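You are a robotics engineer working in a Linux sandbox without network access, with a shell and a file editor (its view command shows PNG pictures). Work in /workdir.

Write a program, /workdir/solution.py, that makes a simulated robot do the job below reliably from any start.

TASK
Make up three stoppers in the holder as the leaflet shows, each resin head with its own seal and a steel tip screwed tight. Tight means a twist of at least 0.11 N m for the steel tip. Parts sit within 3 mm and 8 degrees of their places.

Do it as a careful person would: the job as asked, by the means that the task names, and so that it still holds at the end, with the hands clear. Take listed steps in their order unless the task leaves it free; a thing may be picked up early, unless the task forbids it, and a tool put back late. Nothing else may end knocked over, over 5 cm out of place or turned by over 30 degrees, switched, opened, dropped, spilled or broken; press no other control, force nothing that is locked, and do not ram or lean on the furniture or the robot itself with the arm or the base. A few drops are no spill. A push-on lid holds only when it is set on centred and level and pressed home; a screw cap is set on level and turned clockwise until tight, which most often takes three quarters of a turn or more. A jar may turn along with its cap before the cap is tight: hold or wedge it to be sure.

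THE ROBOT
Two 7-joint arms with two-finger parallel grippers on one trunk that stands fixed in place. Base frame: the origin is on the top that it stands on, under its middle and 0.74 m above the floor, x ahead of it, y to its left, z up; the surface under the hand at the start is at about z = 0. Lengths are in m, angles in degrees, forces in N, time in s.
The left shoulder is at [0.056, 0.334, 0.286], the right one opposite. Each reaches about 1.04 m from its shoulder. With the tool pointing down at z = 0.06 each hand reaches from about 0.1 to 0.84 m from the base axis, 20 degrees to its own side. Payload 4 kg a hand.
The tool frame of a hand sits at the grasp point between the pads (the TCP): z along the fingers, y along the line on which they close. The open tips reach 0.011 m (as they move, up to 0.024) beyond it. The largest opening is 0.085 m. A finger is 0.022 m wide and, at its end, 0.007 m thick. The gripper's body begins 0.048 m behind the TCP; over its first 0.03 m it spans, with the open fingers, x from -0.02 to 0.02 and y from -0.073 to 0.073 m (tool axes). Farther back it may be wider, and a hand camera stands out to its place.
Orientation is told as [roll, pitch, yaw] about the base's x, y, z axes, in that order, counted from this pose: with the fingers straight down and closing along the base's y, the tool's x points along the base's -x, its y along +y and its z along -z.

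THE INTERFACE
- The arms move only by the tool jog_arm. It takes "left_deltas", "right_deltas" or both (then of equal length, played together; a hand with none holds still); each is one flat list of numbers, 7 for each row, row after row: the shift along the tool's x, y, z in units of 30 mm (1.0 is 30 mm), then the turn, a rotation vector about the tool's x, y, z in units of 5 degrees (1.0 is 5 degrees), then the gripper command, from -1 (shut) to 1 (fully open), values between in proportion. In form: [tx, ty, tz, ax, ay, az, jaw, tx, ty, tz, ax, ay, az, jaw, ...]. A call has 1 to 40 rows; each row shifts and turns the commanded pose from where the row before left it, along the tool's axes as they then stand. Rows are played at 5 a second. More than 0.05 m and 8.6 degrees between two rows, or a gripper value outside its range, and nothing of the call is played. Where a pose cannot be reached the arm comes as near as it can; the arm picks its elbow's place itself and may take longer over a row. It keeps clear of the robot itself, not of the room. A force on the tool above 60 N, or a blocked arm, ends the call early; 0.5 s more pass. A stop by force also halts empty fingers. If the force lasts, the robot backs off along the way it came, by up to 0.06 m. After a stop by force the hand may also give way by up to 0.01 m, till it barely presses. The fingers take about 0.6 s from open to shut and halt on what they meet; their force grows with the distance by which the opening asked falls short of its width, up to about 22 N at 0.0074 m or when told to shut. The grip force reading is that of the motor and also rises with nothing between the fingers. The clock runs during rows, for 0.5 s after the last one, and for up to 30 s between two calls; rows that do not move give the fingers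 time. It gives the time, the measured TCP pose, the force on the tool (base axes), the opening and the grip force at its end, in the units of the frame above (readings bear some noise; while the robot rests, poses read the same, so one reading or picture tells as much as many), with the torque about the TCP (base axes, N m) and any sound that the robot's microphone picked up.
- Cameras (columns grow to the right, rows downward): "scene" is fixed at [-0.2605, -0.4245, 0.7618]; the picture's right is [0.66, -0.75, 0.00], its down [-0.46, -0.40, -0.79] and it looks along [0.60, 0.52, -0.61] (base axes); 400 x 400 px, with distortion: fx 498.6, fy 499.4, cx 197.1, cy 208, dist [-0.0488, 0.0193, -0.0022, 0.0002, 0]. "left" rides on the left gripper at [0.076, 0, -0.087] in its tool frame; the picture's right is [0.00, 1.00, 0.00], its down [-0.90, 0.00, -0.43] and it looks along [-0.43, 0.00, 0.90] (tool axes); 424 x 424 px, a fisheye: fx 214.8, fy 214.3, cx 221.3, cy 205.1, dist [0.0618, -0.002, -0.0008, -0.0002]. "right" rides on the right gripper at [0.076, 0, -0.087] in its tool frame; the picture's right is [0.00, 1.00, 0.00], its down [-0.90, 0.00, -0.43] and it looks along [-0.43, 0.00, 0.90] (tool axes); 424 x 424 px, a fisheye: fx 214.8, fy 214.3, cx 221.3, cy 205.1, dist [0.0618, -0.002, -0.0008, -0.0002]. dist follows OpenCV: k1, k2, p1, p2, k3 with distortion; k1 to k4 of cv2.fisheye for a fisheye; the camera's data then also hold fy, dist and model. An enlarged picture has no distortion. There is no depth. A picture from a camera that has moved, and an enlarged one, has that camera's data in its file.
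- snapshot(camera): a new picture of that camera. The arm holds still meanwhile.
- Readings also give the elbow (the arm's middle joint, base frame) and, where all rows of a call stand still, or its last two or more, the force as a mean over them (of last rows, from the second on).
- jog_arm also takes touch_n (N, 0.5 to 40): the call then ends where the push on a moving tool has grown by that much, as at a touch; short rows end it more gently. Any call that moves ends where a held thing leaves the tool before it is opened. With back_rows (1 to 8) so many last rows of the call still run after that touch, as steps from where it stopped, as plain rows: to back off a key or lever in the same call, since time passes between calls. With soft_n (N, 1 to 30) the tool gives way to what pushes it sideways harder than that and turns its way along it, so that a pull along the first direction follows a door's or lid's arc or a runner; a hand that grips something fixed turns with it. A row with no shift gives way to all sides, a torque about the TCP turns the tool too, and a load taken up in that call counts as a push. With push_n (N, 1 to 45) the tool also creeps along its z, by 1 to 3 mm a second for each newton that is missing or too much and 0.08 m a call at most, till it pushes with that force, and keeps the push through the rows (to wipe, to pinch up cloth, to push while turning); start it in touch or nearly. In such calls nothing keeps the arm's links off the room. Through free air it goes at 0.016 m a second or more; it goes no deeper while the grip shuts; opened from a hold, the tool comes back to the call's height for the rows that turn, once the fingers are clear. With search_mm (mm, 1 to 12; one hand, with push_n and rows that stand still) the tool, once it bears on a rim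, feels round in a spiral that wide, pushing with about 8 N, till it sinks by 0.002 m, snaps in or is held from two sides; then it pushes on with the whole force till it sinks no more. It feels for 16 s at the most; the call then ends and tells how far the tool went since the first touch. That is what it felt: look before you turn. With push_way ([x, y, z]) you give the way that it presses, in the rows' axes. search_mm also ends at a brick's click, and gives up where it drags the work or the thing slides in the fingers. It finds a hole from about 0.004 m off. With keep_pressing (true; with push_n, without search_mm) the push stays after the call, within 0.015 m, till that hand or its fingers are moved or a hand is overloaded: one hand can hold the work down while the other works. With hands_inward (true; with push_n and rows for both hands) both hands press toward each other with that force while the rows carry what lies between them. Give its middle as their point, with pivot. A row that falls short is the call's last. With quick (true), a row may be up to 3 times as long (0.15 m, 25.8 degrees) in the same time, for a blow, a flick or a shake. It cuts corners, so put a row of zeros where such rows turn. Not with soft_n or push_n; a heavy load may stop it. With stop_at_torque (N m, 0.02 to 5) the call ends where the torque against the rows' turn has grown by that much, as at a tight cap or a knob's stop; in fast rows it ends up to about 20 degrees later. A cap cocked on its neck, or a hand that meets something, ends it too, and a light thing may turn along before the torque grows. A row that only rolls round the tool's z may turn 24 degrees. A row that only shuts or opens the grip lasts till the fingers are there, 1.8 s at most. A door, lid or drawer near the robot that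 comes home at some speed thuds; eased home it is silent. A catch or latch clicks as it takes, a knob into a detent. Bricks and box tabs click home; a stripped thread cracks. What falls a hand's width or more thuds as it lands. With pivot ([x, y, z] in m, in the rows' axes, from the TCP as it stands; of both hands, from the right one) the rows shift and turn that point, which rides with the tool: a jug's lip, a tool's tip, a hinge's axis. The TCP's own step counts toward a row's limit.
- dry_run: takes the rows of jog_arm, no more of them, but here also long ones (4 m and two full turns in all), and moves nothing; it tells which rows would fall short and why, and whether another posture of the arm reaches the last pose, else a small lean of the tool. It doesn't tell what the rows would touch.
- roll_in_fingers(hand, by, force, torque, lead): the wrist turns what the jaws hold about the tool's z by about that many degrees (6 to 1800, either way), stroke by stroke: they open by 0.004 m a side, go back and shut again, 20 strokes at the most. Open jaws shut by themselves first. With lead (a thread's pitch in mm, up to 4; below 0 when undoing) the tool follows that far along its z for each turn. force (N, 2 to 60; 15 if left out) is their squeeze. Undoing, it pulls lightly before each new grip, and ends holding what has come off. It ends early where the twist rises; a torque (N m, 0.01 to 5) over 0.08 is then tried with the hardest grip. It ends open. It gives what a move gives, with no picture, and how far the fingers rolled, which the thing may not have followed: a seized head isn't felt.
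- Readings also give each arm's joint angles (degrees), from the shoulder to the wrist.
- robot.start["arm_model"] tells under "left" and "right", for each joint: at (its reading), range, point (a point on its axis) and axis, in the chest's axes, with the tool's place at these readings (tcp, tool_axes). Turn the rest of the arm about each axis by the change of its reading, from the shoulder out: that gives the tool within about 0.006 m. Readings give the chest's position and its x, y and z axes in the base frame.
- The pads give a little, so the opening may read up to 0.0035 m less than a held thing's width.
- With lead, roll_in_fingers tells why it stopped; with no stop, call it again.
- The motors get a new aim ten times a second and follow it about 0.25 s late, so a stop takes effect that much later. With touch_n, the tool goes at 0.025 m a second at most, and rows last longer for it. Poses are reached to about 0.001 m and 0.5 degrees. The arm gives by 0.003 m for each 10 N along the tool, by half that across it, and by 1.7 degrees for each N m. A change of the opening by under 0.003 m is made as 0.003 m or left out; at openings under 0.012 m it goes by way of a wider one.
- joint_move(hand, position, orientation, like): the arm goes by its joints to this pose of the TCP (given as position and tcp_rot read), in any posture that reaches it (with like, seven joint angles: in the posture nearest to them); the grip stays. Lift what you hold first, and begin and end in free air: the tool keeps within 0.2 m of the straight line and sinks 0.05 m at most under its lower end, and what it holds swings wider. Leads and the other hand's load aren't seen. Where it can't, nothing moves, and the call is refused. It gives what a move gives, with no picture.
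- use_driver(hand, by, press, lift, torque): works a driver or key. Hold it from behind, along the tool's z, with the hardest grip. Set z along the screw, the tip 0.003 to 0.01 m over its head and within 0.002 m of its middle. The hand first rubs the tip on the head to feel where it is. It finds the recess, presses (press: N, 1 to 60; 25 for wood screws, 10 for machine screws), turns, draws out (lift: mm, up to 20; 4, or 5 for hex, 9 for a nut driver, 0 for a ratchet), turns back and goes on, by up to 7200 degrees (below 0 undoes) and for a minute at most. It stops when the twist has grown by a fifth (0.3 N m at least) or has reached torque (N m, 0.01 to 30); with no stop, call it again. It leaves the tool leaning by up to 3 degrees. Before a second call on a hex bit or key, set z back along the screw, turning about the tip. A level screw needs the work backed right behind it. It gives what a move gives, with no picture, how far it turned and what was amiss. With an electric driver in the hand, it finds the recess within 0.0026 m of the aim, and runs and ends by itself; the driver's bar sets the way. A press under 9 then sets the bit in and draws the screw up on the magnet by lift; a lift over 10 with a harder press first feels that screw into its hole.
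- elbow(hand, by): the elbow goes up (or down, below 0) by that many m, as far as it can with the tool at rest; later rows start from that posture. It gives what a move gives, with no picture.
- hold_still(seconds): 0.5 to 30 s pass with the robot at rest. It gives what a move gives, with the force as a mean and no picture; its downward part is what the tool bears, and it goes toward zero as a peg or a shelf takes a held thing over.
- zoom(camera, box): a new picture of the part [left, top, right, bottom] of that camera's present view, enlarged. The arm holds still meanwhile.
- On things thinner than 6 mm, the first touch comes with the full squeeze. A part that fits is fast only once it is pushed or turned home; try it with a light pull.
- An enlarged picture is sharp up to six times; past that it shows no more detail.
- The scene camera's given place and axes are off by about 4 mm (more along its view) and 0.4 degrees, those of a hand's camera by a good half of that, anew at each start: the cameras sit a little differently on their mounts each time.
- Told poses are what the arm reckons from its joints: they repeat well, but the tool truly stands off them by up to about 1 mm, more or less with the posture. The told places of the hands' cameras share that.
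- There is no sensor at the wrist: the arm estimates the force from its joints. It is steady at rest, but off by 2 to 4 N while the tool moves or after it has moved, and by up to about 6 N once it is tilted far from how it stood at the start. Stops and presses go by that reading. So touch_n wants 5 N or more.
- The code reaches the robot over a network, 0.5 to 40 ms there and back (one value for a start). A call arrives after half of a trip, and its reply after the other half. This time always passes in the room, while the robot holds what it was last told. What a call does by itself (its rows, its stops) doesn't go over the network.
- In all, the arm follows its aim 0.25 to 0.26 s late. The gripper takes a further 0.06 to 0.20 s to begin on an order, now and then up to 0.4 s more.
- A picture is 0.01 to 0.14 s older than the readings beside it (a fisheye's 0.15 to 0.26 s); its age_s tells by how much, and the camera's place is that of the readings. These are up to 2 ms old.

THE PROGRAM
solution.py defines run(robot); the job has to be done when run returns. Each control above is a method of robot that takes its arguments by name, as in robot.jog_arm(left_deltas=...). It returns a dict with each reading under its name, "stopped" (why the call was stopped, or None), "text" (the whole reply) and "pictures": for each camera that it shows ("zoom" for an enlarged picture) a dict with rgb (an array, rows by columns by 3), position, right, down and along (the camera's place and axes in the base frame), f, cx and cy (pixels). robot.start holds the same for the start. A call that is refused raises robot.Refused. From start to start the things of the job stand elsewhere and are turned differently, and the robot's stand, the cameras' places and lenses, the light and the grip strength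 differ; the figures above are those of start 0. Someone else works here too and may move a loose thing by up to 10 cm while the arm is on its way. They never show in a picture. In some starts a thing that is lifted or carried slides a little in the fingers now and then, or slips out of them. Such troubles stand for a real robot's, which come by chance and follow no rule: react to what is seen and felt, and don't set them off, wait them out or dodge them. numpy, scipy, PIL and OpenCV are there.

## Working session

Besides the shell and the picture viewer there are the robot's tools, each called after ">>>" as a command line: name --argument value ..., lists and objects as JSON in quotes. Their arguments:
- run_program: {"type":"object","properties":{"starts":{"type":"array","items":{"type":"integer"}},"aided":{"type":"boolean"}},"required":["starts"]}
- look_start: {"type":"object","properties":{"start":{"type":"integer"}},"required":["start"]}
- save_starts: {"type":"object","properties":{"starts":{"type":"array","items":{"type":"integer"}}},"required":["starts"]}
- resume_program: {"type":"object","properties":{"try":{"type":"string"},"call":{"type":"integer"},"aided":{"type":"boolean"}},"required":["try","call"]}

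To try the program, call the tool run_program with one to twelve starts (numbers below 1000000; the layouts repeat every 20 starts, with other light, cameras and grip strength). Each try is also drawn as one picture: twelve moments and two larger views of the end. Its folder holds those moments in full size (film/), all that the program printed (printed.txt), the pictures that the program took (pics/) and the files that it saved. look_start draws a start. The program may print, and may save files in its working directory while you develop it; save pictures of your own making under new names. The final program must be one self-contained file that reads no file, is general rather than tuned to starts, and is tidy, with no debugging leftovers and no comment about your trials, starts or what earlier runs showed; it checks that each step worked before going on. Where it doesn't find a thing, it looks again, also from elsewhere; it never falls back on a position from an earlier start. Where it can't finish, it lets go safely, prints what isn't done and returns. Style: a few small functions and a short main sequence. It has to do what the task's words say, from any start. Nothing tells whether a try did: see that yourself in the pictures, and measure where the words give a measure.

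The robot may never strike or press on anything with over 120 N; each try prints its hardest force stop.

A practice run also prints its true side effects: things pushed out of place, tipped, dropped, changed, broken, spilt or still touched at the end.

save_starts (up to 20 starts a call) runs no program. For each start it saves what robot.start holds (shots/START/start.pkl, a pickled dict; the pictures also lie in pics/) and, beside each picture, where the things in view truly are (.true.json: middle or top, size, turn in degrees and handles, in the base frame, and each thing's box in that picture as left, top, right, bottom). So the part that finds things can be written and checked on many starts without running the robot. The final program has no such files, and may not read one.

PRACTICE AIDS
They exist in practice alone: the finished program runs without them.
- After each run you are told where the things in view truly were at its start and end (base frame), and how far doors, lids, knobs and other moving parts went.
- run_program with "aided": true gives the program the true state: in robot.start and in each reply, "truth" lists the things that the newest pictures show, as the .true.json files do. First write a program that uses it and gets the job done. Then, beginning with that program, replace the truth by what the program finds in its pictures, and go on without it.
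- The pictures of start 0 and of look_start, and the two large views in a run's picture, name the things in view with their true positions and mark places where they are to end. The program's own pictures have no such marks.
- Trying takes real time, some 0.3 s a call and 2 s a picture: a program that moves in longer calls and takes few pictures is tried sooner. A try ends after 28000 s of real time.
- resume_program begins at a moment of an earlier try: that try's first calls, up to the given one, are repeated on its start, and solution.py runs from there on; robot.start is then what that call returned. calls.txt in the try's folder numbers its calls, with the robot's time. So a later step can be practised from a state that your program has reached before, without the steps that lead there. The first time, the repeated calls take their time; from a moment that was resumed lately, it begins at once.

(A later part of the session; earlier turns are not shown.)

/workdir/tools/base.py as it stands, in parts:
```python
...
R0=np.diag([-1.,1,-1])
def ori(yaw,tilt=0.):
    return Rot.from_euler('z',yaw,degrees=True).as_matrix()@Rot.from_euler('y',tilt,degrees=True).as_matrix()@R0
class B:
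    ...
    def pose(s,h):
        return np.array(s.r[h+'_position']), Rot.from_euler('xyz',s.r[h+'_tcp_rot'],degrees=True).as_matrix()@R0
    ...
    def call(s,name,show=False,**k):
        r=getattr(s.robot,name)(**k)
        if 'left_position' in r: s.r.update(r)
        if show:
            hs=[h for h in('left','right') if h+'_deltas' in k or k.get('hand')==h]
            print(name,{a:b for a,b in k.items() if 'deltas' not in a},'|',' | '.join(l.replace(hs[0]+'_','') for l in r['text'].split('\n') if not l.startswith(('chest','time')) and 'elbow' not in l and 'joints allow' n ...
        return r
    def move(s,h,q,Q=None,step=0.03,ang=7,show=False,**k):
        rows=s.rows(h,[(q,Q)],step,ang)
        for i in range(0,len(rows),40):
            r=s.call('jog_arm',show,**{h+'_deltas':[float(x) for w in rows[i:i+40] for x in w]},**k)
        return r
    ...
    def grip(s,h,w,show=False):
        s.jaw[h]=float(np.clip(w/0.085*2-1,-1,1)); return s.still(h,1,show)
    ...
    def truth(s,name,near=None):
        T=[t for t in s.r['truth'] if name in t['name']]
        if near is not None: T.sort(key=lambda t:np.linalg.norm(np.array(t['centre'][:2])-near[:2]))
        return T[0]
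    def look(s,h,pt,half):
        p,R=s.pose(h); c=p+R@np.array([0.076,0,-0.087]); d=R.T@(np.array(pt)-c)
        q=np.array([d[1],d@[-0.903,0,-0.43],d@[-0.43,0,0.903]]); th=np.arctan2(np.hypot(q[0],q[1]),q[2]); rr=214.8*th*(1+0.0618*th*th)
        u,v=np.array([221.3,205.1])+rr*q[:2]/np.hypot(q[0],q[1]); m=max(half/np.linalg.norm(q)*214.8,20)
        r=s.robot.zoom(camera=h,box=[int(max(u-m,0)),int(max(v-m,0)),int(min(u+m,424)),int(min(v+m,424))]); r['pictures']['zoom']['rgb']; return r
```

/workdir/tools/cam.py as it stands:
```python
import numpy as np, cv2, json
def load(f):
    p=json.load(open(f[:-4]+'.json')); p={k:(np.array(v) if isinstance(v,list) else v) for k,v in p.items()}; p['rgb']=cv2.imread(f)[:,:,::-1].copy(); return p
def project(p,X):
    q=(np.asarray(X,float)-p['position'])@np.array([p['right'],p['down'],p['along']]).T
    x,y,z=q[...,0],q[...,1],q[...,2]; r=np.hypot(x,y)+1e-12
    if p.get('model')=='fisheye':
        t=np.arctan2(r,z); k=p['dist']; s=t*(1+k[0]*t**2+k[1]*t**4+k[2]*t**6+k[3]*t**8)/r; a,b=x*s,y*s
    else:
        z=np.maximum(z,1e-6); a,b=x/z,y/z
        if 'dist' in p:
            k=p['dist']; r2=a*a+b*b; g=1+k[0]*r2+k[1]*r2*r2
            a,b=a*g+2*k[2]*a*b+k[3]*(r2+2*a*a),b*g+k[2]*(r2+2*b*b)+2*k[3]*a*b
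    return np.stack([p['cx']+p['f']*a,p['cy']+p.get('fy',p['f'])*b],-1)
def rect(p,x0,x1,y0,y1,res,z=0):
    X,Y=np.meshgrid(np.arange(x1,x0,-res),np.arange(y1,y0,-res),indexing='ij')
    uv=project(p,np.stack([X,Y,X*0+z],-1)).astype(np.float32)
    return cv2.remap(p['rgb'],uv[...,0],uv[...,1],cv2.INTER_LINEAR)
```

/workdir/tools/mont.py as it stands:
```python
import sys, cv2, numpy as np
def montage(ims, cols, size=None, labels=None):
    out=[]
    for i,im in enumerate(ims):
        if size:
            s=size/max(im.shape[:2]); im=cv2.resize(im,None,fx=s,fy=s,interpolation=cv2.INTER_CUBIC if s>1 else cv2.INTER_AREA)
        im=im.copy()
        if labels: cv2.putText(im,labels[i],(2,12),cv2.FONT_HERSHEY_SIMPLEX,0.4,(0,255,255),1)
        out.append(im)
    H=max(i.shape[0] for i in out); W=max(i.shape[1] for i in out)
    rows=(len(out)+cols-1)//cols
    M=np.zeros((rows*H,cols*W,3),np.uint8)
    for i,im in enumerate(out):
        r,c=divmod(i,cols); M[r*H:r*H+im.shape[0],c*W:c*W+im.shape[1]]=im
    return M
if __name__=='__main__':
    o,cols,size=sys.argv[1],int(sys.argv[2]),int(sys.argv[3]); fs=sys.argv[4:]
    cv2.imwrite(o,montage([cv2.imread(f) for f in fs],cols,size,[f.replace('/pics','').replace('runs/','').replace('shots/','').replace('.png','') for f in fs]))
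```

View /workdir/tmp/m.png

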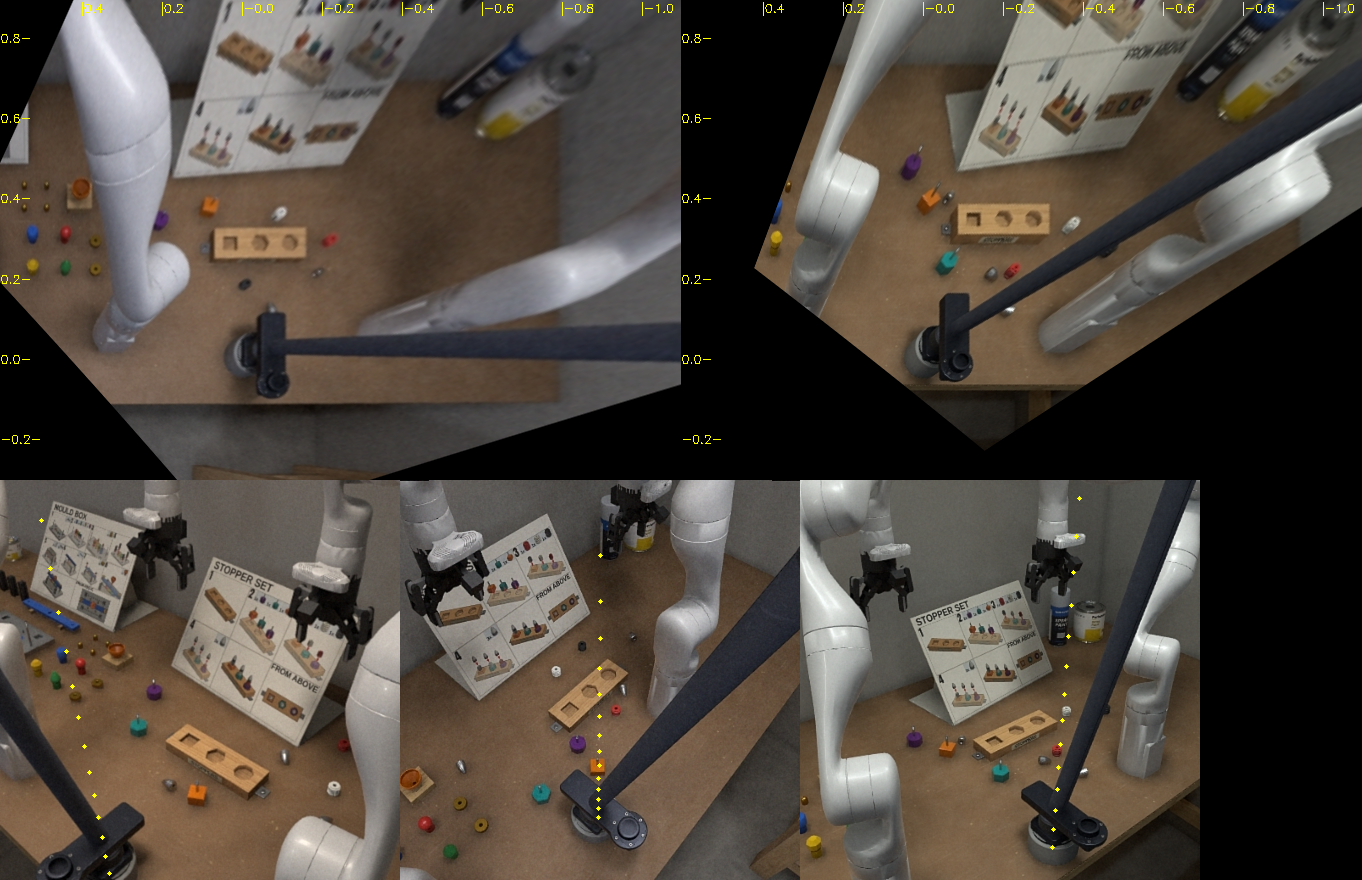

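```bash
cd /workdir; cat > tools/kin0.py <<'EOF'
class Kin:
    def __init__(s,start,h):
        m=start['arm_model'][h]; A=np.array(start['chest axes']).T; o=np.array(start['chest position'])
        s.at=np.radians(m['at']); s.lim=np.radians(m['range']); s.pt=np.array(m['point'])@A.T+o; s.ax=np.array(m['axis'])@A.T; s.ax/=np.linalg.norm(s.ax,axis=1)[:,None]
        s.tcp=A@m['tcp']+o; s.R=Rot.from_matrix(A@np.array(m['tool_axes']).T).as_matrix()
    def fk(s,q):
        q=np.atleast_2d(q); n=len(q); R=np.tile(np.eye(3),(n,1,1)); t=np.zeros((n,3)); P=[];Z=[]
        for j in range(7):
            P.append(R@s.pt[j]+t); Z.append(R@s.ax[j])
            R=R@Rot.from_rotvec(np.outer(q[:,j]-s.at[j],s.ax[j])).as_matrix(); t=P[-1]-R@s.pt[j]
        return R@s.tcp+t,R@s.R,np.stack(P,1),np.stack(Z,1)
    def ik(s,p,R,q,n=60):
        q=np.atleast_2d(q).copy()
        for i in range(n):
            x,Q,P,Z=s.fk(q); e=np.c_[p-x,0.3*Rot.from_matrix(R@Q.transpose(0,2,1)).as_rotvec()]
            J=np.concatenate([np.cross(Z,x[:,None]-P),0.3*Z],2).transpose(0,2,1)
            d=(J.transpose(0,2,1)@np.linalg.solve(J@J.transpose(0,2,1)+1e-3*np.eye(6),e[...,None]))[...,0]
            q=np.clip(q+np.clip(d,-.4,.4),s.lim[:,0]+.03,s.lim[:,1]-.03)
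        return q,np.linalg.norm(e,axis=1)
EOF
python3 - <<'EOF'
import sys,pickle; sys.path.insert(0,'tools')
from cam import *
from scipy.optimize import least_squares
exec(open('tools/base.py').read()); exec(open('tools/kin0.py').read())
P={s:load(f'shots/{s}/pics/000_scene.png') for s in (0,2,10)}
for name,obs in (('front',{0:(132,330),2:(172,300),10:(232,310)}),('back',{0:(57,385),2:(230,350),10:(292,348)}),('polefoot',{0:(100,358),2:(203,322),10:(262,320)})):
    r=least_squares(lambda X:np.concatenate([project(P[s],X)-obs[s] for s in obs]),[0,0,0.1]); print(name,r.x.round(3),r.fun.round(0))
r=least_squares(lambda X:np.concatenate([project(P[s],[X[0]*(z-0.1)+X[1],0,z])-o for s,z,o in ((0,X[2],(0,215)),(2,X[3],(395,120)),(10,X[4],(380,0)))]),[-.3,0,.4,.4,.4]); print(r.x.round(3),r.fun.round(0))
s=pickle.load(open('shots/0/start.pkl','rb')); k=Kin(s,'right')
for q,p in (([99.1,69.4,88.1,94.2,110.5,-86.6,-5.6],[0.3214,0.0967,0.095]),([38.0,45.6,5.3,144.9,4.5,-48.5,175.0],[0.4175,-0.0835,0.0268]),([83.1,87.9,66.6,70.2,157.0,-91.9,64.4],[0.3994,-0.1039,0.0208])):
    x,R,P_,Z=k.fk(np.radians(q)); print((x-p).round(4),Rot.from_matrix(R[0]@R0.T).as_euler('xyz',degrees=True).round(1),P_[0,3].round(2))
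for h in('left','right'):
    k=Kin(s,h); x,R,P_,Z=k.fk(np.zeros(7)); print(h,x.round(3),R.round(2).tolist(),P_.round(3).tolist(),Z.round(2).tolist())
EOF
cat > tmp/e.py <<'EOF'
import time
def run(robot):
    b=B(robot); h='right'; K={h:Kin(robot.start,h) for h in('left','right')}
    def jm(h,q):
        x,R,_,_=K[h].fk(np.radians(q)); t=b.r['time_s']
        try:
            r=b.call('joint_move',hand=h,position=[float(v) for v in x[0]],orientation=[float(v) for v in Rot.from_matrix(R[0]@R0.T).as_euler('xyz',degrees=True)],like=[float(v) for v in q])
            print('JM',np.round(q,1),'->',r[h+'_joint angles'],'err',(np.array(r[h+'_position'])-x[0]).round(4),'dt',round(r['time_s']-t,1),r['stopped'],r['text'].split('\n')[-1][:100] if 'allow' not in r['text'].split('\n')[-1] else '')
        except robot.Refused as e: print('REFUSED',q,e)
    def jog(q,Q=None):
        r=b.move(h,q,Q,step=0.015); print('  jog',r[h+'_position'],r[h+'_joint angles'],r['stopped'])
    jm('left',[-90,10,0,120,0,50,90])
    for seed in ([30,30,0,100,0,50,90],[60,50,50,100,50,-50,0],[0,30,-60,100,40,70,-90],[30,30,0,100,0,50,-90]):
        q,e=K[h].ik(np.array([0.3,-0.14,0.17]),ori(0 if seed[6]>-80 else 180),np.radians(seed)); jm(h,np.degrees(q[0]))
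        jog([0.3,-0.14,0.12]); jog([0.3,-0.14,0.07]); jog([0.3,-0.14,0.07]); jog([0.3,-0.14,0.17])
    jm(h,[-90,10,0,120,0,50,90])
    jm(h,[30,30,0,100,0,50,90]); jm(h,[30,30,0,100,0,50,-90]); jm(h,[30,30,0,100,0,50,-100]); jm(h,[80,30,0,100,0,50,-100]); jm(h,[130,30,0,100,0,50,-100])
EOF
cat tools/base.py tools/kin0.py tmp/e.py > solution.py
```

```text
front [0.066 0.003 0.104] [-1.  0.  1. -1. -1.  0.]
back [-0.084  0.003  0.118] [-2.  0.  3. -3. -3.  2.]
polefoot [-0.009 -0.005  0.118] [-1. -2.  1. -5. -0.  4.]
[-0.259 -0.001  0.439  0.693  0.689] [ 0. -0. -2. -1.  4.  2.]
[[-0.0001 -0.0001 -0.    ]] [-0.  -0.2  0.3] [0.01 0.06 0.43]
[[0.0002 0.0004 0.0002]] [  0.1 -38.   34.7] [ 0.3  -0.15  0.58]
[[0.0004 0.0006 0.0006]] [ 0.5 59.9 90.5] [0.12 0.09 0.3 ]
left [[0.06  0.329 1.331]] [[[-1.0, 0.0, 0.0], [-0.0, -1.0, -0.0], [0.0, -0.0, 1.0]]] [[[0.06, 0.33, 0.158], [0.06, 0.335, 0.286], [0.06, 0.342, 0.496], [0.06, 0.335, 0.707], [0.06, 0.329, 0.915], [0.06, 0.329, 1.021], [0.06, 0.329, 1.189]]] [[[0.0, 0.0, -1.0], [-0.0, 1.0, 0.0], [0.0, -0.0, 1.0], [-0.0, 1.0, 0.0], [0.0, -0.0, 1.0], [-0.0, 1.0, 0.0], [0.0, -0.0, 1.0]]]
right [[ 0.06  -0.329  1.331]] [[[-1.0, 0.0, -0.0], [-0.0, -1.0, -0.0], [-0.0, -0.0, 1.0]]] [[[0.06, -0.33, 0.158], [0.06, -0.335, 0.286], [0.06, -0.342, 0.496], [0.06, -0.335, 0.707], [0.06, -0.329, 0.915], [0.06, -0.329, 1.021], [0.06, -0.329, 1.189]]] [[[0.0, 0.0, 1.0], [-0.0, 1.0, 0.0], [0.0, 0.0, -1.0], [-0.0, 1.0, 0.0], [-0.0, 0.0, -1.0], [-0.0, 1.0, 0.0], [0.0, 0.0, -1.0]]]
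```

>>> run_program --starts '[0]' --aided true

```text
start 0: the program ran to its end; ended at 73 s after 27 calls; force stops 0; side effects: none; picture: runs/008_start0/film.png
truly, at the start (base frame, m): square resin head middle [0.222, -0.009, 0.028], turned 30.0 degrees; ribbed seal middle [0.257, -0.366, 0.011], turned -1.0 degrees; six-sided resin head middle [0.284, 0.217, 0.028], turned 38.0 degrees; ribbed seal middle [0.412, -0.201, 0.011], turned 92.0 degrees; eight-sided resin head middle [0.399, 0.282, 0.028], turned -58.0 degrees; ribbed seal middle [0.535, -0.158, 0.011], turned -112.0 degrees; steel tip middle [0.423, -0.08, 0.009], turned -143.0 degrees; steel tip middle [0.211, 0.058, 0.009], turned 143.0 degrees; steel tip middle [0.335, -0.228, 0.009], turned -74.0 degrees; leaflet middle [0.591, 0.118, 0.133], turned -96.0 degrees; pouring funnel middle [0.44, 0.46, 0.027], turned 90.0 degrees; funnel block middle [0.44, 0.46, 0.01], turned -90.0 degrees; thumb nut middle [0.335, 0.42, 0.008], turned 90.0 degrees; ball stopper pattern middle [0.345, 0.495, 0.022], turned -90.0 degrees; thumb nut middle [0.265, 0.42, 0.008], turned 90.0 degrees; locating dome middle [0.475, 0.54, 0.009], turned 90.0 degrees
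truly, at the end (base frame, m): square resin head middle [0.222, -0.009, 0.028], turned 30.0 degrees; ribbed seal middle [0.257, -0.366, 0.011], turned -1.0 degrees; six-sided resin head middle [0.284, 0.217, 0.028], turned 38.0 degrees; ribbed seal middle [0.412, -0.201, 0.011], turned 92.0 degrees; eight-sided resin head middle [0.399, 0.282, 0.028], turned -58.0 degrees; ribbed seal middle [0.535, -0.158, 0.011], turned -112.0 degrees; steel tip middle [0.423, -0.08, 0.009], turned -143.0 degrees; steel tip middle [0.211, 0.058, 0.009], turned 143.0 degrees; steel tip middle [0.335, -0.228, 0.009], turned -74.0 degrees; faceted stopper pattern middle [0.265, 0.575, 0.023], turned -90.0 degrees; pointed stopper pattern middle [0.265, 0.495, 0.025], turned -90.0 degrees; drum stopper pattern middle [0.345, 0.575, 0.02], turned -90.0 degrees; mould box base middle [0.32, 0.795, 0.049], turned -90.0 degrees; thumb nut middle [0.265, 0.42, 0.008], turned 90.0 degrees; ball stopper pattern middle [0.345, 0.495, 0.022], turned -90.0 degrees; thumb nut middle [0.335, 0.42, 0.008], turned 90.0 degrees
01 -0.     -0.0001] dt 8.3 None chest axes: [[1.0, 0.0, 0.0], [0.0, 1.0, 0.0], [0.0, 0.0, 1.0]]
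  jog [0.3001, -0.1402, 0.12] [91.1, 33.8, 75.2, 129.0, 136.2, -50.9, 12.5] None
  jog [0.2999, -0.1404, 0.0697] [83.6, 39.5, 65.6, 132.2, 124.6, -44.7, 21.8] None
  jog [0.2999, -0.1387, 0.07] [83.8, 39.5, 65.6, 132.1, 124.6, -44.8, 21.6] None
  jog [0.3003, -0.1406, 0.1707] [99.3, 29.2, 85.2, 124.7, 145.0, -58.1, 5.5] None
JM [-15.5  28.  -72.4 121.7  33.4  54.2 -75.8] -> [-15.5, 28.0, -72.5, 121.6, 33.6, 54.4, -75.8] err [ 0.0006 -0.0002  0.0003] dt 7.7 None chest axes: [[1.0, 0.0, 0.0], [0.0, 1.0, 0.0], [0.0, 0.0, 1.0]]
  jog [0.2994, -0.139, 0.1194] [-7.4, 32.7, -63.5, 126.2, 42.1, 46.4, -83.7] None
  jog [0.2997, -0.1402, 0.07] [-0.2, 37.7, -54.0, 129.7, 52.6, 38.8, -92.6] None
  jog [0.2998, -0.1403, 0.0703] [-0.3, 37.6, -54.1, 129.7, 52.6, 38.7, -92.7] None
  jog [0.3004, -0.1404, 0.1698] [-15.4, 27.8, -72.2, 121.7, 33.5, 54.1, -75.7] None
JM [ 19.8  12.4 -21.5 122.6   6.3  46.  -45.2] -> [20.1, 12.5, -21.3, 122.5, 6.5, 46.1, -45.3] err [ 0.0001 -0.0001 -0.0001] dt 2.9 None chest axes: [[1.0, 0.0, 0.0], [0.0, 1.0, 0.0], [0.0, 0.0, 1.0]]
  jog [0.2998, -0.1398, 0.1195] [23.0, 19.0, -19.1, 127.0, 10.8, 35.7, -49.8] None
  jog [0.2995, -0.1393, 0.0703] [27.2, 26.2, -14.6, 130.3, 15.6, 25.2, -54.5] None
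  jog [0.3004, -0.1405, 0.0706] [27.0, 26.1, -14.6, 130.4, 15.7, 25.1, -54.3] None
  jog [0.3002, -0.1403, 0.17] [20.6, 12.4, -20.7, 122.6, 6.3, 46.1, -45.1] None
JM [-90  10   0 120   0  50  90] -> [-85.5, 9.8, 5.1, 120.2, -1.0, 50.0, 90.9] err [-0.0003 -0.0001  0.0002] dt 7.5 None chest axes: [[1.0, 0.0, 0.0], [0.0, 1.0, 0.0], [0.0, 0.0, 1.0]]
JM [ 30  30   0 100   0  50  90] -> [27.9, 30.2, -3.0, 99.6, 1.8, 50.4, 88.5] err [0.0001 0.0006 0.0003] dt 5.8 None chest axes: [[1.0, 0.0, 0.0], [0.0, 1.0, 0.0], [0.0, 0.0, 1.0]]
JM [ 30  30   0 100   0  50 -90] -> [31.0, 29.9, 1.5, 100.1, -0.9, 49.9, -88.9] err [ 0.     -0.0001 -0.0003] dt 9.6 None chest axes: [[1.0, 0.0, 0.0], [0.0, 1.0, 0.0], [0.0, 0.0, 1.0]]
JM [  30   30    0  100    0   50 -100] -> [31.1, 29.9, 1.5, 100.1, -0.9, 49.8, -99.4] err [-0.0004  0.0003 -0.0005] dt 1.2 None chest axes: [[1.0, 0.0, 0.0], [0.0, 1.0, 0.0], [0.0, 0.0, 1.0]]
JM [  80   30    0  100    0   50 -100] -> [79.4, 30.1, -1.2, 99.9, 1.1, 50.1, -101.3] err [-0.001   0.0001 -0.0005] dt 2.9 None chest axes: [[1.0, 0.0, 0.0], [0.0, 1.0, 0.0], [0.0, 0.0, 1.0]]
REFUSED [130, 30, 0, 100, 0, 50, -100] it found no way there; nothing moved
```

```bash
cd /workdir; head -8 runs/008_start0/printed.txt | cut -c1-170
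python3 - <<'EOF'
import cv2
im=cv2.imread('/workdir/runs/008_start0/film.png'); cv2.imwrite('/workdir/tmp/m.png',im[:600])
EOF
```

```text
JM [-90  10   0 120   0  50  90] -> [-91.3, 10.2, -1.4, 119.7, 0.2, 50.4, 89.9] err [-0.0001 -0.0004 -0.    ] dt 4.1 None chest axes: [[1.0, 0.0001, 0.0], [-0.0001, 1.0, 
JM [ 19.7  12.4 -21.6 122.6   6.3  46.  134.8] -> [18.0, 12.6, -23.6, 122.5, 7.1, 46.0, 133.8] err [ 0.0001 -0.0001 -0.0001] dt 2.4 None chest axes: [[1.0, 0.0, 0.0], [0.
  jog [0.3, -0.1399, 0.1196] [20.7, 19.3, -21.7, 127.0, 12.2, 35.7, 128.6] None
  jog [0.299, -0.1402, 0.0707] [25.0, 26.4, -17.3, 130.5, 18.2, 25.3, 122.8] None
  jog [0.3008, -0.1401, 0.0698] [24.9, 26.6, -17.2, 130.4, 18.4, 25.1, 122.8] None
  jog [0.2999, -0.1396, 0.1698] [17.6, 12.7, -24.2, 122.5, 7.3, 46.0, 133.5] None
JM [ 99.8  30.7  86.7 124.8 143.5 -59.    7.2] -> [99.3, 29.6, 85.3, 124.6, 144.6, -58.3, 5.7] err [-0.0001 -0.     -0.0001] dt 8.3 None chest axes: [[1.0, 0.0, 0.0], [0.
  jog [0.3001, -0.1402, 0.12] [91.1, 33.8, 75.2, 129.0, 136.2, -50.9, 12.5] None
```

View /workdir/tmp/m.png

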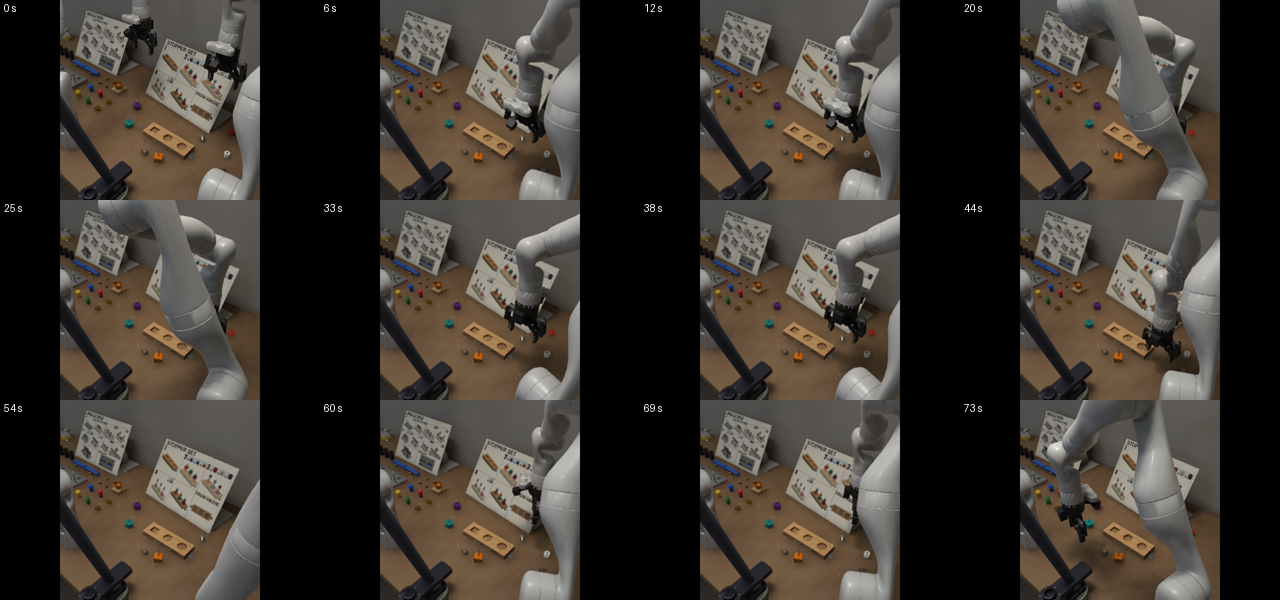

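```bash
cd /workdir; cat > tmp/e.py <<'EOF'
import json
def run(robot):
    b=B(robot); h='right'; b.jaw[h]=0.04/0.085*2-1
    st=json.loads('''START''')
    K=Kin(st,h)
    P0={'position':np.array([-0.2605,-0.4245,0.7618]),'right':np.array([0.6561,-0.7546,0]),'down':np.array([-0.4595,-0.3995,-0.7933]),'along':np.array([0.5987,0.5205,-0.6088]),'f':498.6,'cx':197.1,'cy':208}
    def hz():
        p,R=b.pose(h); b.look(h,p+R@[0,0,0.02],0.04)
    def tt(near):
        b.r['truth']=b.call('snapshot',camera=h)['truth']; t=b.truth('tip',np.array(near)); print('TRUE',t['centre'],t['yaw'],t['tilt'],t['foot_top_z']); return np.array(t['centre'])
    def jm(p,R):
        rng=np.random.default_rng(0); seeds=np.radians(rng.uniform([-60,0,-60,40,-170,-100,-170],[90,70,60,130,170,100,170],(100,7)))
        q,e=K.ik(np.array(p),R,seeds); cur=np.radians(b.r[h+'_joint angles'])
        cost=e*1e4+0.2*np.abs(q-cur).max(1)+np.abs(q[:,2])+10*np.maximum(0,np.abs(q[:,[4,6]])-2.4).sum(1)+10*np.maximum(0,np.abs(q[:,5])-1.7)
        q=q[np.argmin(cost)]
        b.call('joint_move',True,hand=h,position=[float(v) for v in p],orientation=[float(v) for v in Rot.from_matrix(R@R0.T).as_euler('xyz',degrees=True)],like=[float(v) for v in np.degrees(q)])
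    for mid,phi,tilt in (([0.423,-0.08],-145,-38),([0.335,-0.228],-21.6,55)):
        d=np.array([np.cos(np.radians(phi)),np.sin(np.radians(phi)),0]); base=np.array([*mid,0])-0.015*d
        R=ori(phi+(180 if tilt<0 else 0),tilt); sg=1 if tilt<0 else -1
        A=base+d*(0.011 if tilt>0 else 0.016)+[0,0,0.0015]; p=A-R@[sg*0.011,0,0.0235]
        b.grip(h,0.04); jm(p+[0,0,0.12],R); b.move(h,p,R,step=0.01,show=True)
        b.grip(h,0,True); hz(); tt(mid)
        r=b.move(h,p+[0,0,0.12],R,show=True); tt(mid)
        if r[h+'_gripper_width']>0.015: break
    R=ori(0,tilt-93 if tilt>0 else tilt+93); c=np.array([0.36,-0.2,0.0]); p=c-R@[-sg*0.011,0,0.0235]
    jm(p+[0,0,0.12],R); tt(c)
    b.move(h,p+[0,0,0.01],R); b.move(h,p-[0,0,0.003],R,step=0.002,touch_n=5,show=True); hz(); tt(c)
    p,R=b.pose(h); b.move(h,p+[0,0,0.0005],R)
    b.grip(h,0.04,True); tt(c); hz()
    p,R=b.pose(h); b.move(h,p+[0,0,0.12],R); jm([0.36,-0.2,0.12],ori(0)); c=tt(c)
    b.move(h,[c[0],c[1],0.05],ori(0)); b.move(h,[c[0],c[1],0.026],ori(0),step=0.01); b.grip(h,0,True); hz(); tt(c)
    b.move(h,[c[0],c[1],0.14],ori(0)); jm([0.3205,0.097,0.14],ori(0)); b.move(h,[0.3205,0.097,0.102],ori(0),step=0.01,show=True); hz(); c=tt([0.32,0.097])
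    b.move(h,[0.3205,0.097,0.08],ori(0),step=0.002,touch_n=6,show=True); hz(); tt(c)
    r=b.call('roll_in_fingers',True,hand=h,by=180,force=15,torque=0.15,lead=1.0); tt(c); hz()
    for i in range(3):
        r=b.call('roll_in_fingers',True,hand=h,by=720,force=15,torque=0.15,lead=1.0); tt(c); hz()
EOF
python3 - <<'EOF'
import pickle,json
s=pickle.load(open('/workdir/shots/0/start.pkl','rb'))
j=json.dumps({k:s[k] for k in('arm_model','chest axes','chest position')})
t=open('/workdir/tmp/e.py').read().replace('START',j); open('/workdir/tmp/e.py','w').write(t)
EOF
cat tools/base.py tools/kin0.py tmp/e.py > solution.py
```

```text
(no output)
```

>>> resume_program --try "runs/006_start0" --call 36 --aided true

```text
start 0: the program ran to its end; ended at 208 s after 46 calls; force stops 0; side effects: none; picture: runs/009_start0/film.png
truly, at the start (base frame, m): square resin head middle [0.222, -0.009, 0.028], turned 30.0 degrees; ribbed seal middle [0.257, -0.366, 0.011], turned -1.0 degrees; six-sided resin head middle [0.284, 0.217, 0.028], turned 38.0 degrees; ribbed seal middle [0.412, -0.201, 0.011], turned 92.0 degrees; eight-sided resin head middle [0.399, 0.282, 0.028], turned -58.0 degrees; ribbed seal middle [0.535, -0.158, 0.011], turned -112.0 degrees; steel tip middle [0.423, -0.08, 0.009], turned -143.0 degrees; steel tip middle [0.211, 0.058, 0.009], turned 143.0 degrees; steel tip middle [0.335, -0.228, 0.009], turned -74.0 degrees; leaflet middle [0.591, 0.118, 0.133], turned -96.0 degrees; pouring funnel middle [0.44, 0.46, 0.027], turned 90.0 degrees; funnel block middle [0.44, 0.46, 0.01], turned -90.0 degrees; thumb nut middle [0.335, 0.42, 0.008], turned 90.0 degrees; ball stopper pattern middle [0.345, 0.495, 0.022], turned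 -90.0 degrees; thumb nut middle [0.265, 0.42, 0.008], turned 90.0 degrees; locating dome middle [0.475, 0.54, 0.009], turned 90.0 degrees
truly, at the end (base frame, m): square resin head middle [0.32, 0.097, 0.043], turned 1.0 degrees; ribbed seal middle [0.257, -0.366, 0.011], turned -1.0 degrees; six-sided resin head middle [0.284, 0.217, 0.028], turned 38.0 degrees; ribbed seal middle [0.32, 0.097, 0.052], turned 92.0 degrees; eight-sided resin head middle [0.399, 0.282, 0.028], turned -58.0 degrees; ribbed seal middle [0.535, -0.158, 0.011], turned -112.0 degrees; steel tip middle [0.32, 0.097, 0.078], turned -11.0 degrees; steel tip middle [0.211, 0.058, 0.009], turned 143.0 degrees; steel tip middle [0.335, -0.228, 0.009], turned -74.0 degrees; leaflet middle [0.598, 0.118, 0.133], turned -94.0 degrees; pointed stopper pattern middle [0.265, 0.495, 0.025], turned -90.0 degrees; ball stopper pattern middle [0.345, 0.495, 0.022], turned -90.0 degrees; thumb nut middle [0.335, 0.42, 0.008], turned 90.0 degrees; faceted stopper pattern middle [0.265, 0.575, 0.023], turned -90.0 degrees; thumb nut middle [0.265, 0.42, 0.008], turned 90.0 degrees; drum stopper pattern middle [0.345, 0.575, 0.02], turned -90.0 degrees
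pper_width: 0.0192 | grip_force: 22.4 | joint angles: [53.8, 38.7, -7.4, 92.0, 5.9, 49.6, 116.9]
TRUE [0.32, 0.098, 0.092] 0.0 0 [0.076, 0.107]
jog_arm {'touch_n': 6} | position: [0.3205, 0.097, 0.0921] | tcp_rot: [0.1, 0.1, 0.3] | force: [-1.5, -0.7, -1.1] | wrist_torque: [-0.01, -0.07, -0.12] | gripper_width: 0.0192 | grip_force: 21.5 | joint angles: [53.7, 39.6, -7.5, 92.5, 6.3, 48.2, 116.6] | stopped in row 9 (right hand): the force on the tool changed by as much as was asked; the commanded pose now lies on the row's line, as far along as the tool got
TRUE [0.32, 0.098, 0.081] 0.0 0 [0.066, 0.097]
roll_in_fingers {'hand': 'right', 'by': 180, 'force': 15, 'torque': 0.15, 'lead': 1.0} | position: [0.3204, 0.0979, 0.092] | tcp_rot: [0.2, -0.1, 180.0] | force: [-0.6, -0.5, -1.2] | mean force: [-0.45, -0.7, -1.36] | wrist_torque: [0.1, -0.09, -0.22] | gripper_width: 0.0295 | grip_force: 0.1 | joint angles: [70.3, 40.2, 18.9, 92.7, -15.8, 50.0, -45.3] | fingers rolled: 180.0 | strokes: 2
TRUE [0.319, 0.098, 0.081] 180.0 0 [0.065, 0.096]
roll_in_fingers {'hand': 'right', 'by': 720, 'force': 15, 'torque': 0.15, 'lead': 1.0} | position: [0.3198, 0.0969, 0.0915] | tcp_rot: [-0.4, -0.4, 180.0] | force: [-0.3, -0.5, -0.3] | mean force: [-0.23, -0.57, -0.24] | wrist_torque: [0.12, -0.04, -0.18] | gripper_width: 0.0295 | grip_force: 0.1 | joint angles: [62.6, 39.2, 7.0, 93.2, -6.8, 48.0, -52.6] | fingers rolled: 720.0 | strokes: 6
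TRUE [0.32, 0.097, 0.079] -178.0 0 [0.063, 0.094]
roll_in_fingers {'hand': 'right', 'by': 720, 'force': 15, 'torque': 0.15, 'lead': 1.0} | position: [0.3206, 0.096, 0.0918] | tcp_rot: [-1.0, 0.4, -137.0] | force: [-0.4, -0.8, -1.1] | mean force: [-0.41, -0.8, -1.06] | wrist_torque: [0.11, -0.08, -0.32] | gripper_width: 0.0295 | grip_force: 0.0 | joint angles: [53.7, 39.2, -6.6, 93.4, 4.5, 47.0, -18.8] | fingers rolled: 189.0 | strokes: 4 | stopped: the twist at the wrist rose to the torque asked for
TRUE [0.32, 0.097, 0.078] -10.0 0 [0.063, 0.094]
roll_in_fingers {'hand': 'right', 'by': 720, 'force': 15, 'torque': 0.15, 'lead': 1.0} | position: [0.3206, 0.0959, 0.0917] | tcp_rot: [-0.9, -0.1, -165.6] | force: [0.7, 0.4, -0.7] | mean force: [0.63, 0.42, -0.7] | wrist_torque: [-0.11, 0.22, -0.37] | gripper_width: 0.0295 | grip_force: 0.1 | joint angles: [58.7, 38.9, 1.2, 93.6, -2.0, 47.0, -42.0] | fingers rolled: 20.0 | strokes: 2 | stopped: the twist at the wrist rose to the torque asked for
TRUE [0.32, 0.097, 0.078] -11.0 0 [0.063, 0.094]
```

```bash
cd /workdir; D=runs/009_start0; sed -E 's/\| (wrist_torque|mean force|force|grip_force)[^|]*//g; s/\{.hand[^}]*\}//' $D/printed.txt | cut -c1-260 | head -18; grep -c . $D/calls.txt; tail -22 $D/calls.txt | tr '\n' ';'; python3 tools/mont.py tmp/m.png 5 280 $(ls $D/pics/*zoom.png | head -10)
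```

```text
joint_move  | position: [0.4177, -0.0842, 0.1467] | tcp_rot: [-0.1, -37.8, 35.1] | gripper_width: 0.04 | joint angles: [65.7, 21.1, 40.4, 141.8, 42.7, -22.9, 137.3]
jog_arm {} | position: [0.4184, -0.0832, 0.027] | tcp_rot: [0.0, -38.2, 35.1] | gripper_width: 0.04 | joint angles: [37.9, 45.8, 5.5, 145.0, 4.9, -48.9, 175.1]
jog_arm {} | position: [0.4183, -0.0833, 0.0268] | tcp_rot: [0.0, -38.2, 35.1] | gripper_width: 0.0195 | joint angles: [37.9, 45.8, 5.5, 145.0, 4.9, -49.0, 175.1]
TRUE [0.423, -0.079, 0.009] -129.0 99 [-0.003, 0.022]
jog_arm {} | position: [0.417, -0.0839, 0.1474] | tcp_rot: [0.0, -38.2, 35.0] | gripper_width: 0.0195 | joint angles: [47.2, 18.5, 16.4, 141.6, 19.5, -18.7, 161.0]
TRUE [0.421, -0.08, 0.13] -129.0 99 [0.117, 0.142]
joint_move  | position: [0.373, -0.2004, 0.1426] | tcp_rot: [0.1, 54.7, 0.3] | gripper_width: 0.0195 | joint angles: [-11.6, 67.6, -53.9, 75.0, 17.0, 104.3, 136.3]
TRUE [0.355, -0.2, 0.135] 0.0 14 [0.118, 0.153]
jog_arm {'touch_n': 5} | position: [0.3726, -0.2002, 0.024] | tcp_rot: [-0.3, 55.2, -0.3] | gripper_width: 0.0195 | joint angles: [-9.8, 78.8, -49.1, 73.6, 23.5, 96.0, 139.3] | stopped in row 7 (right hand): the force on the tool changed by as much as was aske
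TRUE [0.355, -0.2, 0.017] 0.0 13 [0.0, 0.035]
jog_arm {} | position: [0.3726, -0.2002, 0.0239] | tcp_rot: [-0.3, 55.2, -0.3] | gripper_width: 0.0405 | joint angles: [-9.8, 78.8, -49.1, 73.6, 23.5, 96.0, 139.3]
TRUE [0.359, -0.2, 0.016] 0.0 0 [0.0, 0.031]
joint_move  | position: [0.3593, -0.2003, 0.1196] | tcp_rot: [0.0, 0.0, -0.1] | gripper_width: 0.0405 | joint angles: [-1.0, 22.9, -31.1, 123.4, 19.0, 38.3, 136.7]
TRUE [0.359, -0.2, 0.016] 0.0 0 [0.0, 0.031]
jog_arm {} | position: [0.3591, -0.2004, 0.0265] | tcp_rot: [-0.1, 0.1, 0.0] | gripper_width: 0.0192 | joint angles: [9.5, 35.5, -18.5, 128.5, 32.1, 20.4, 124.7]
TRUE [0.359, -0.2, 0.016] 0.0 0 [0.0, 0.031]
joint_move  | position: [0.3204, 0.0964, 0.1397] | tcp_rot: [0.1, 0.0, -0.2] | gripper_width: 0.0192 | joint angles: [53.9, 35.5, -7.2, 89.8, 5.0, 54.9, 117.3]
jog_arm {} | position: [0.3204, 0.0973, 0.1022] | tcp_rot: [0.1, 0.0, 0.3] | gripper_width: 0.0192 | joint angles: [53.8, 38.7, -7.4, 92.0, 5.9, 49.6, 116.9]
82
61 94.1 s zoom;62 94.1 s snapshot;63 95.4 s jog_arm;64 98.7 s joint_move;65 100.0 s jog_arm;66 100.0 s zoom;67 100.0 s snapshot;68 102.3 s jog_arm;69 102.3 s zoom;70 102.3 s snapshot;71 111.3 s roll_in_fingers;72 111.3 s snapshot;73 111.3 s zoom;74 169.2 s roll_in_fingers;75 169.2 s snapshot;76 169.2 s zoom;77 195.6 s roll_in_fingers;78 195.6 s snapshot;79 195.6 s zoom;80 208.3 s roll_in_fingers;81 208.3 s snapshot;82 208.3 s zoom;
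```

View /workdir/tmp/m.png

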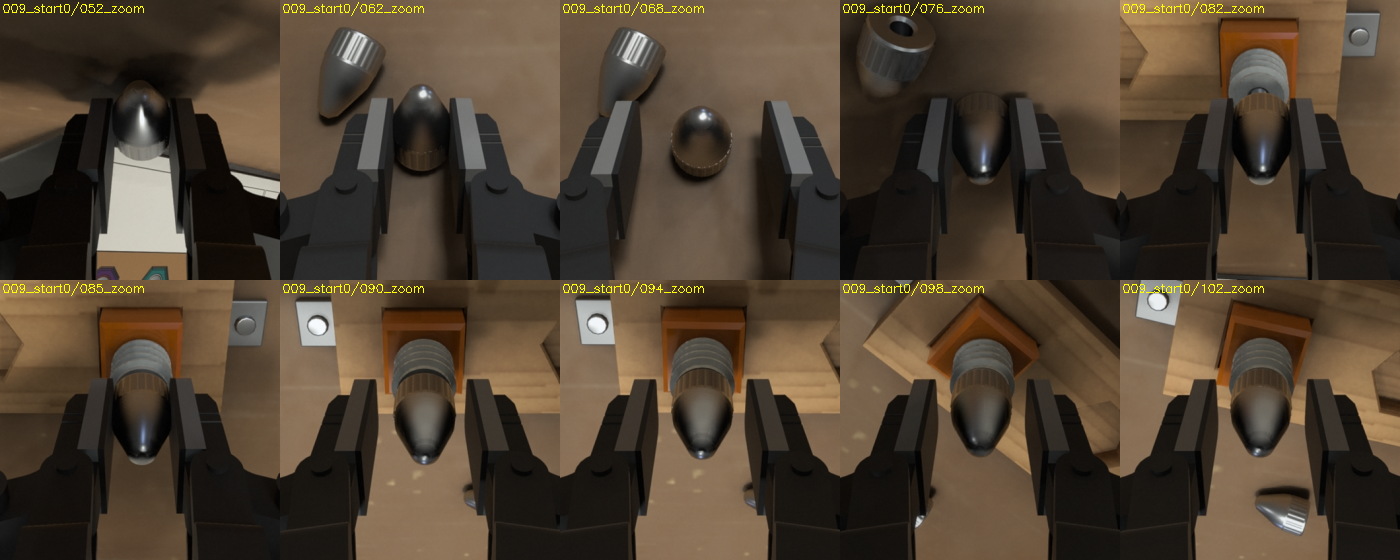

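```bash
cd /workdir
cat > tmp/e.py <<'EOF'
def run(robot):
    b=B(robot); h='right'; b.jaw[h]=0.0295/0.085*2-1
    def tt():
        b.r['truth']=b.call('snapshot',camera=h)['truth']; t=b.truth('tip',np.array([0.32,0.097])); s=b.truth('square'); print('TRUE',t['centre'],t['yaw'],t['tilt'],s['yaw'])
    tt()
    for tq in (0.15,0.2,0.25,0.3,0.4,0.6,1.0):
        r=b.call('roll_in_fingers',hand=h,by=90,force=20,torque=tq,lead=1.0); print(tq,[l for l in r['text'].split('\n') if not l.startswith(('left','right','chest'))],r[h+'_tcp_rot']); tt()
EOF
cat tools/base.py tmp/e.py > solution.py
```

```text
(no output)
```

>>> resume_program --try "runs/009_start0" --call 77 --aided true

```text
start 0: the program ran to its end; ended at 299 s after 15 calls; force stops 0; side effects: none; picture: runs/010_start0/film.png
truly, at the start (base frame, m): square resin head middle [0.222, -0.009, 0.028], turned 30.0 degrees; ribbed seal middle [0.257, -0.366, 0.011], turned -1.0 degrees; six-sided resin head middle [0.284, 0.217, 0.028], turned 38.0 degrees; ribbed seal middle [0.412, -0.201, 0.011], turned 92.0 degrees; eight-sided resin head middle [0.399, 0.282, 0.028], turned -58.0 degrees; ribbed seal middle [0.535, -0.158, 0.011], turned -112.0 degrees; steel tip middle [0.423, -0.08, 0.009], turned -143.0 degrees; steel tip middle [0.211, 0.058, 0.009], turned 143.0 degrees; steel tip middle [0.335, -0.228, 0.009], turned -74.0 degrees; leaflet middle [0.591, 0.118, 0.133], turned -96.0 degrees; pouring funnel middle [0.44, 0.46, 0.027], turned 90.0 degrees; funnel block middle [0.44, 0.46, 0.01], turned -90.0 degrees; thumb nut middle [0.335, 0.42, 0.008], turned 90.0 degrees; ball stopper pattern middle [0.345, 0.495, 0.022], turned -90.0 degrees; thumb nut middle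 [0.265, 0.42, 0.008], turned 90.0 degrees; locating dome middle [0.475, 0.54, 0.009], turned 90.0 degrees
truly, at the end (base frame, m): square resin head middle [0.32, 0.097, 0.043], turned -2.0 degrees; ribbed seal middle [0.257, -0.366, 0.011], turned -1.0 degrees; six-sided resin head middle [0.284, 0.217, 0.028], turned 38.0 degrees; ribbed seal middle [0.32, 0.097, 0.052], turned 86.0 degrees; eight-sided resin head middle [0.399, 0.282, 0.028], turned -58.0 degrees; ribbed seal middle [0.535, -0.158, 0.011], turned -112.0 degrees; steel tip middle [0.32, 0.097, 0.078], turned -20.0 degrees; steel tip middle [0.211, 0.058, 0.009], turned 143.0 degrees; leaflet middle [0.598, 0.118, 0.133], turned -94.0 degrees; pointed stopper pattern middle [0.265, 0.495, 0.025], turned -90.0 degrees; ball stopper pattern middle [0.345, 0.495, 0.022], turned -90.0 degrees; thumb nut middle [0.335, 0.42, 0.008], turned 90.0 degrees; faceted stopper pattern middle [0.265, 0.575, 0.023], turned -90.0 degrees; thumb nut middle [0.265, 0.42, 0.008], turned 90.0 degrees; drum stopper pattern middle [0.345, 0.575, 0.02], turned -90.0 degrees; pouring funnel middle [0.44, 0.46, 0.027], turned 90.0 degrees
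TRUE [0.32, 0.097, 0.078] -11.0 0 1.0
0.15 ['time_s: 208.5', 'fingers rolled: 9.0', 'strokes: 2', 'stopped: the twist at the wrist rose to the torque asked for'] [0.0, -0.2, -148.4]
TRUE [0.32, 0.097, 0.078] -11.0 0 2.0
0.2 ['time_s: 222.1', 'fingers rolled: 39.0', 'strokes: 2', 'stopped: the twist at the wrist rose to the torque asked for'] [-0.1, -0.1, 160.5]
TRUE [0.32, 0.097, 0.078] -13.0 0 1.0
0.25 ['time_s: 230.8', 'fingers rolled: 90.0', 'strokes: 2'] [0.0, -0.3, 70.8]
TRUE [0.32, 0.097, 0.078] -17.0 0 -2.0
0.3 ['time_s: 245.0', 'fingers rolled: 90.0', 'strokes: 2'] [0.2, -0.3, 40.8]
TRUE [0.32, 0.097, 0.078] -18.0 0 -2.0
0.4 ['time_s: 265.9', 'fingers rolled: 90.0', 'strokes: 2'] [0.0, -0.2, 71.0]
TRUE [0.32, 0.097, 0.078] -19.0 0 -2.0
0.6 ['time_s: 279.2', 'fingers rolled: 90.0', 'strokes: 2'] [-0.3, -0.1, 41.2]
TRUE [0.32, 0.097, 0.078] -19.0 0 -2.0
1.0 ['time_s: 299.3', 'fingers rolled: 90.0', 'strokes: 2'] [-0.5, 0.0, 71.1]
TRUE [0.32, 0.097, 0.078] -20.0 0 -2.0
```

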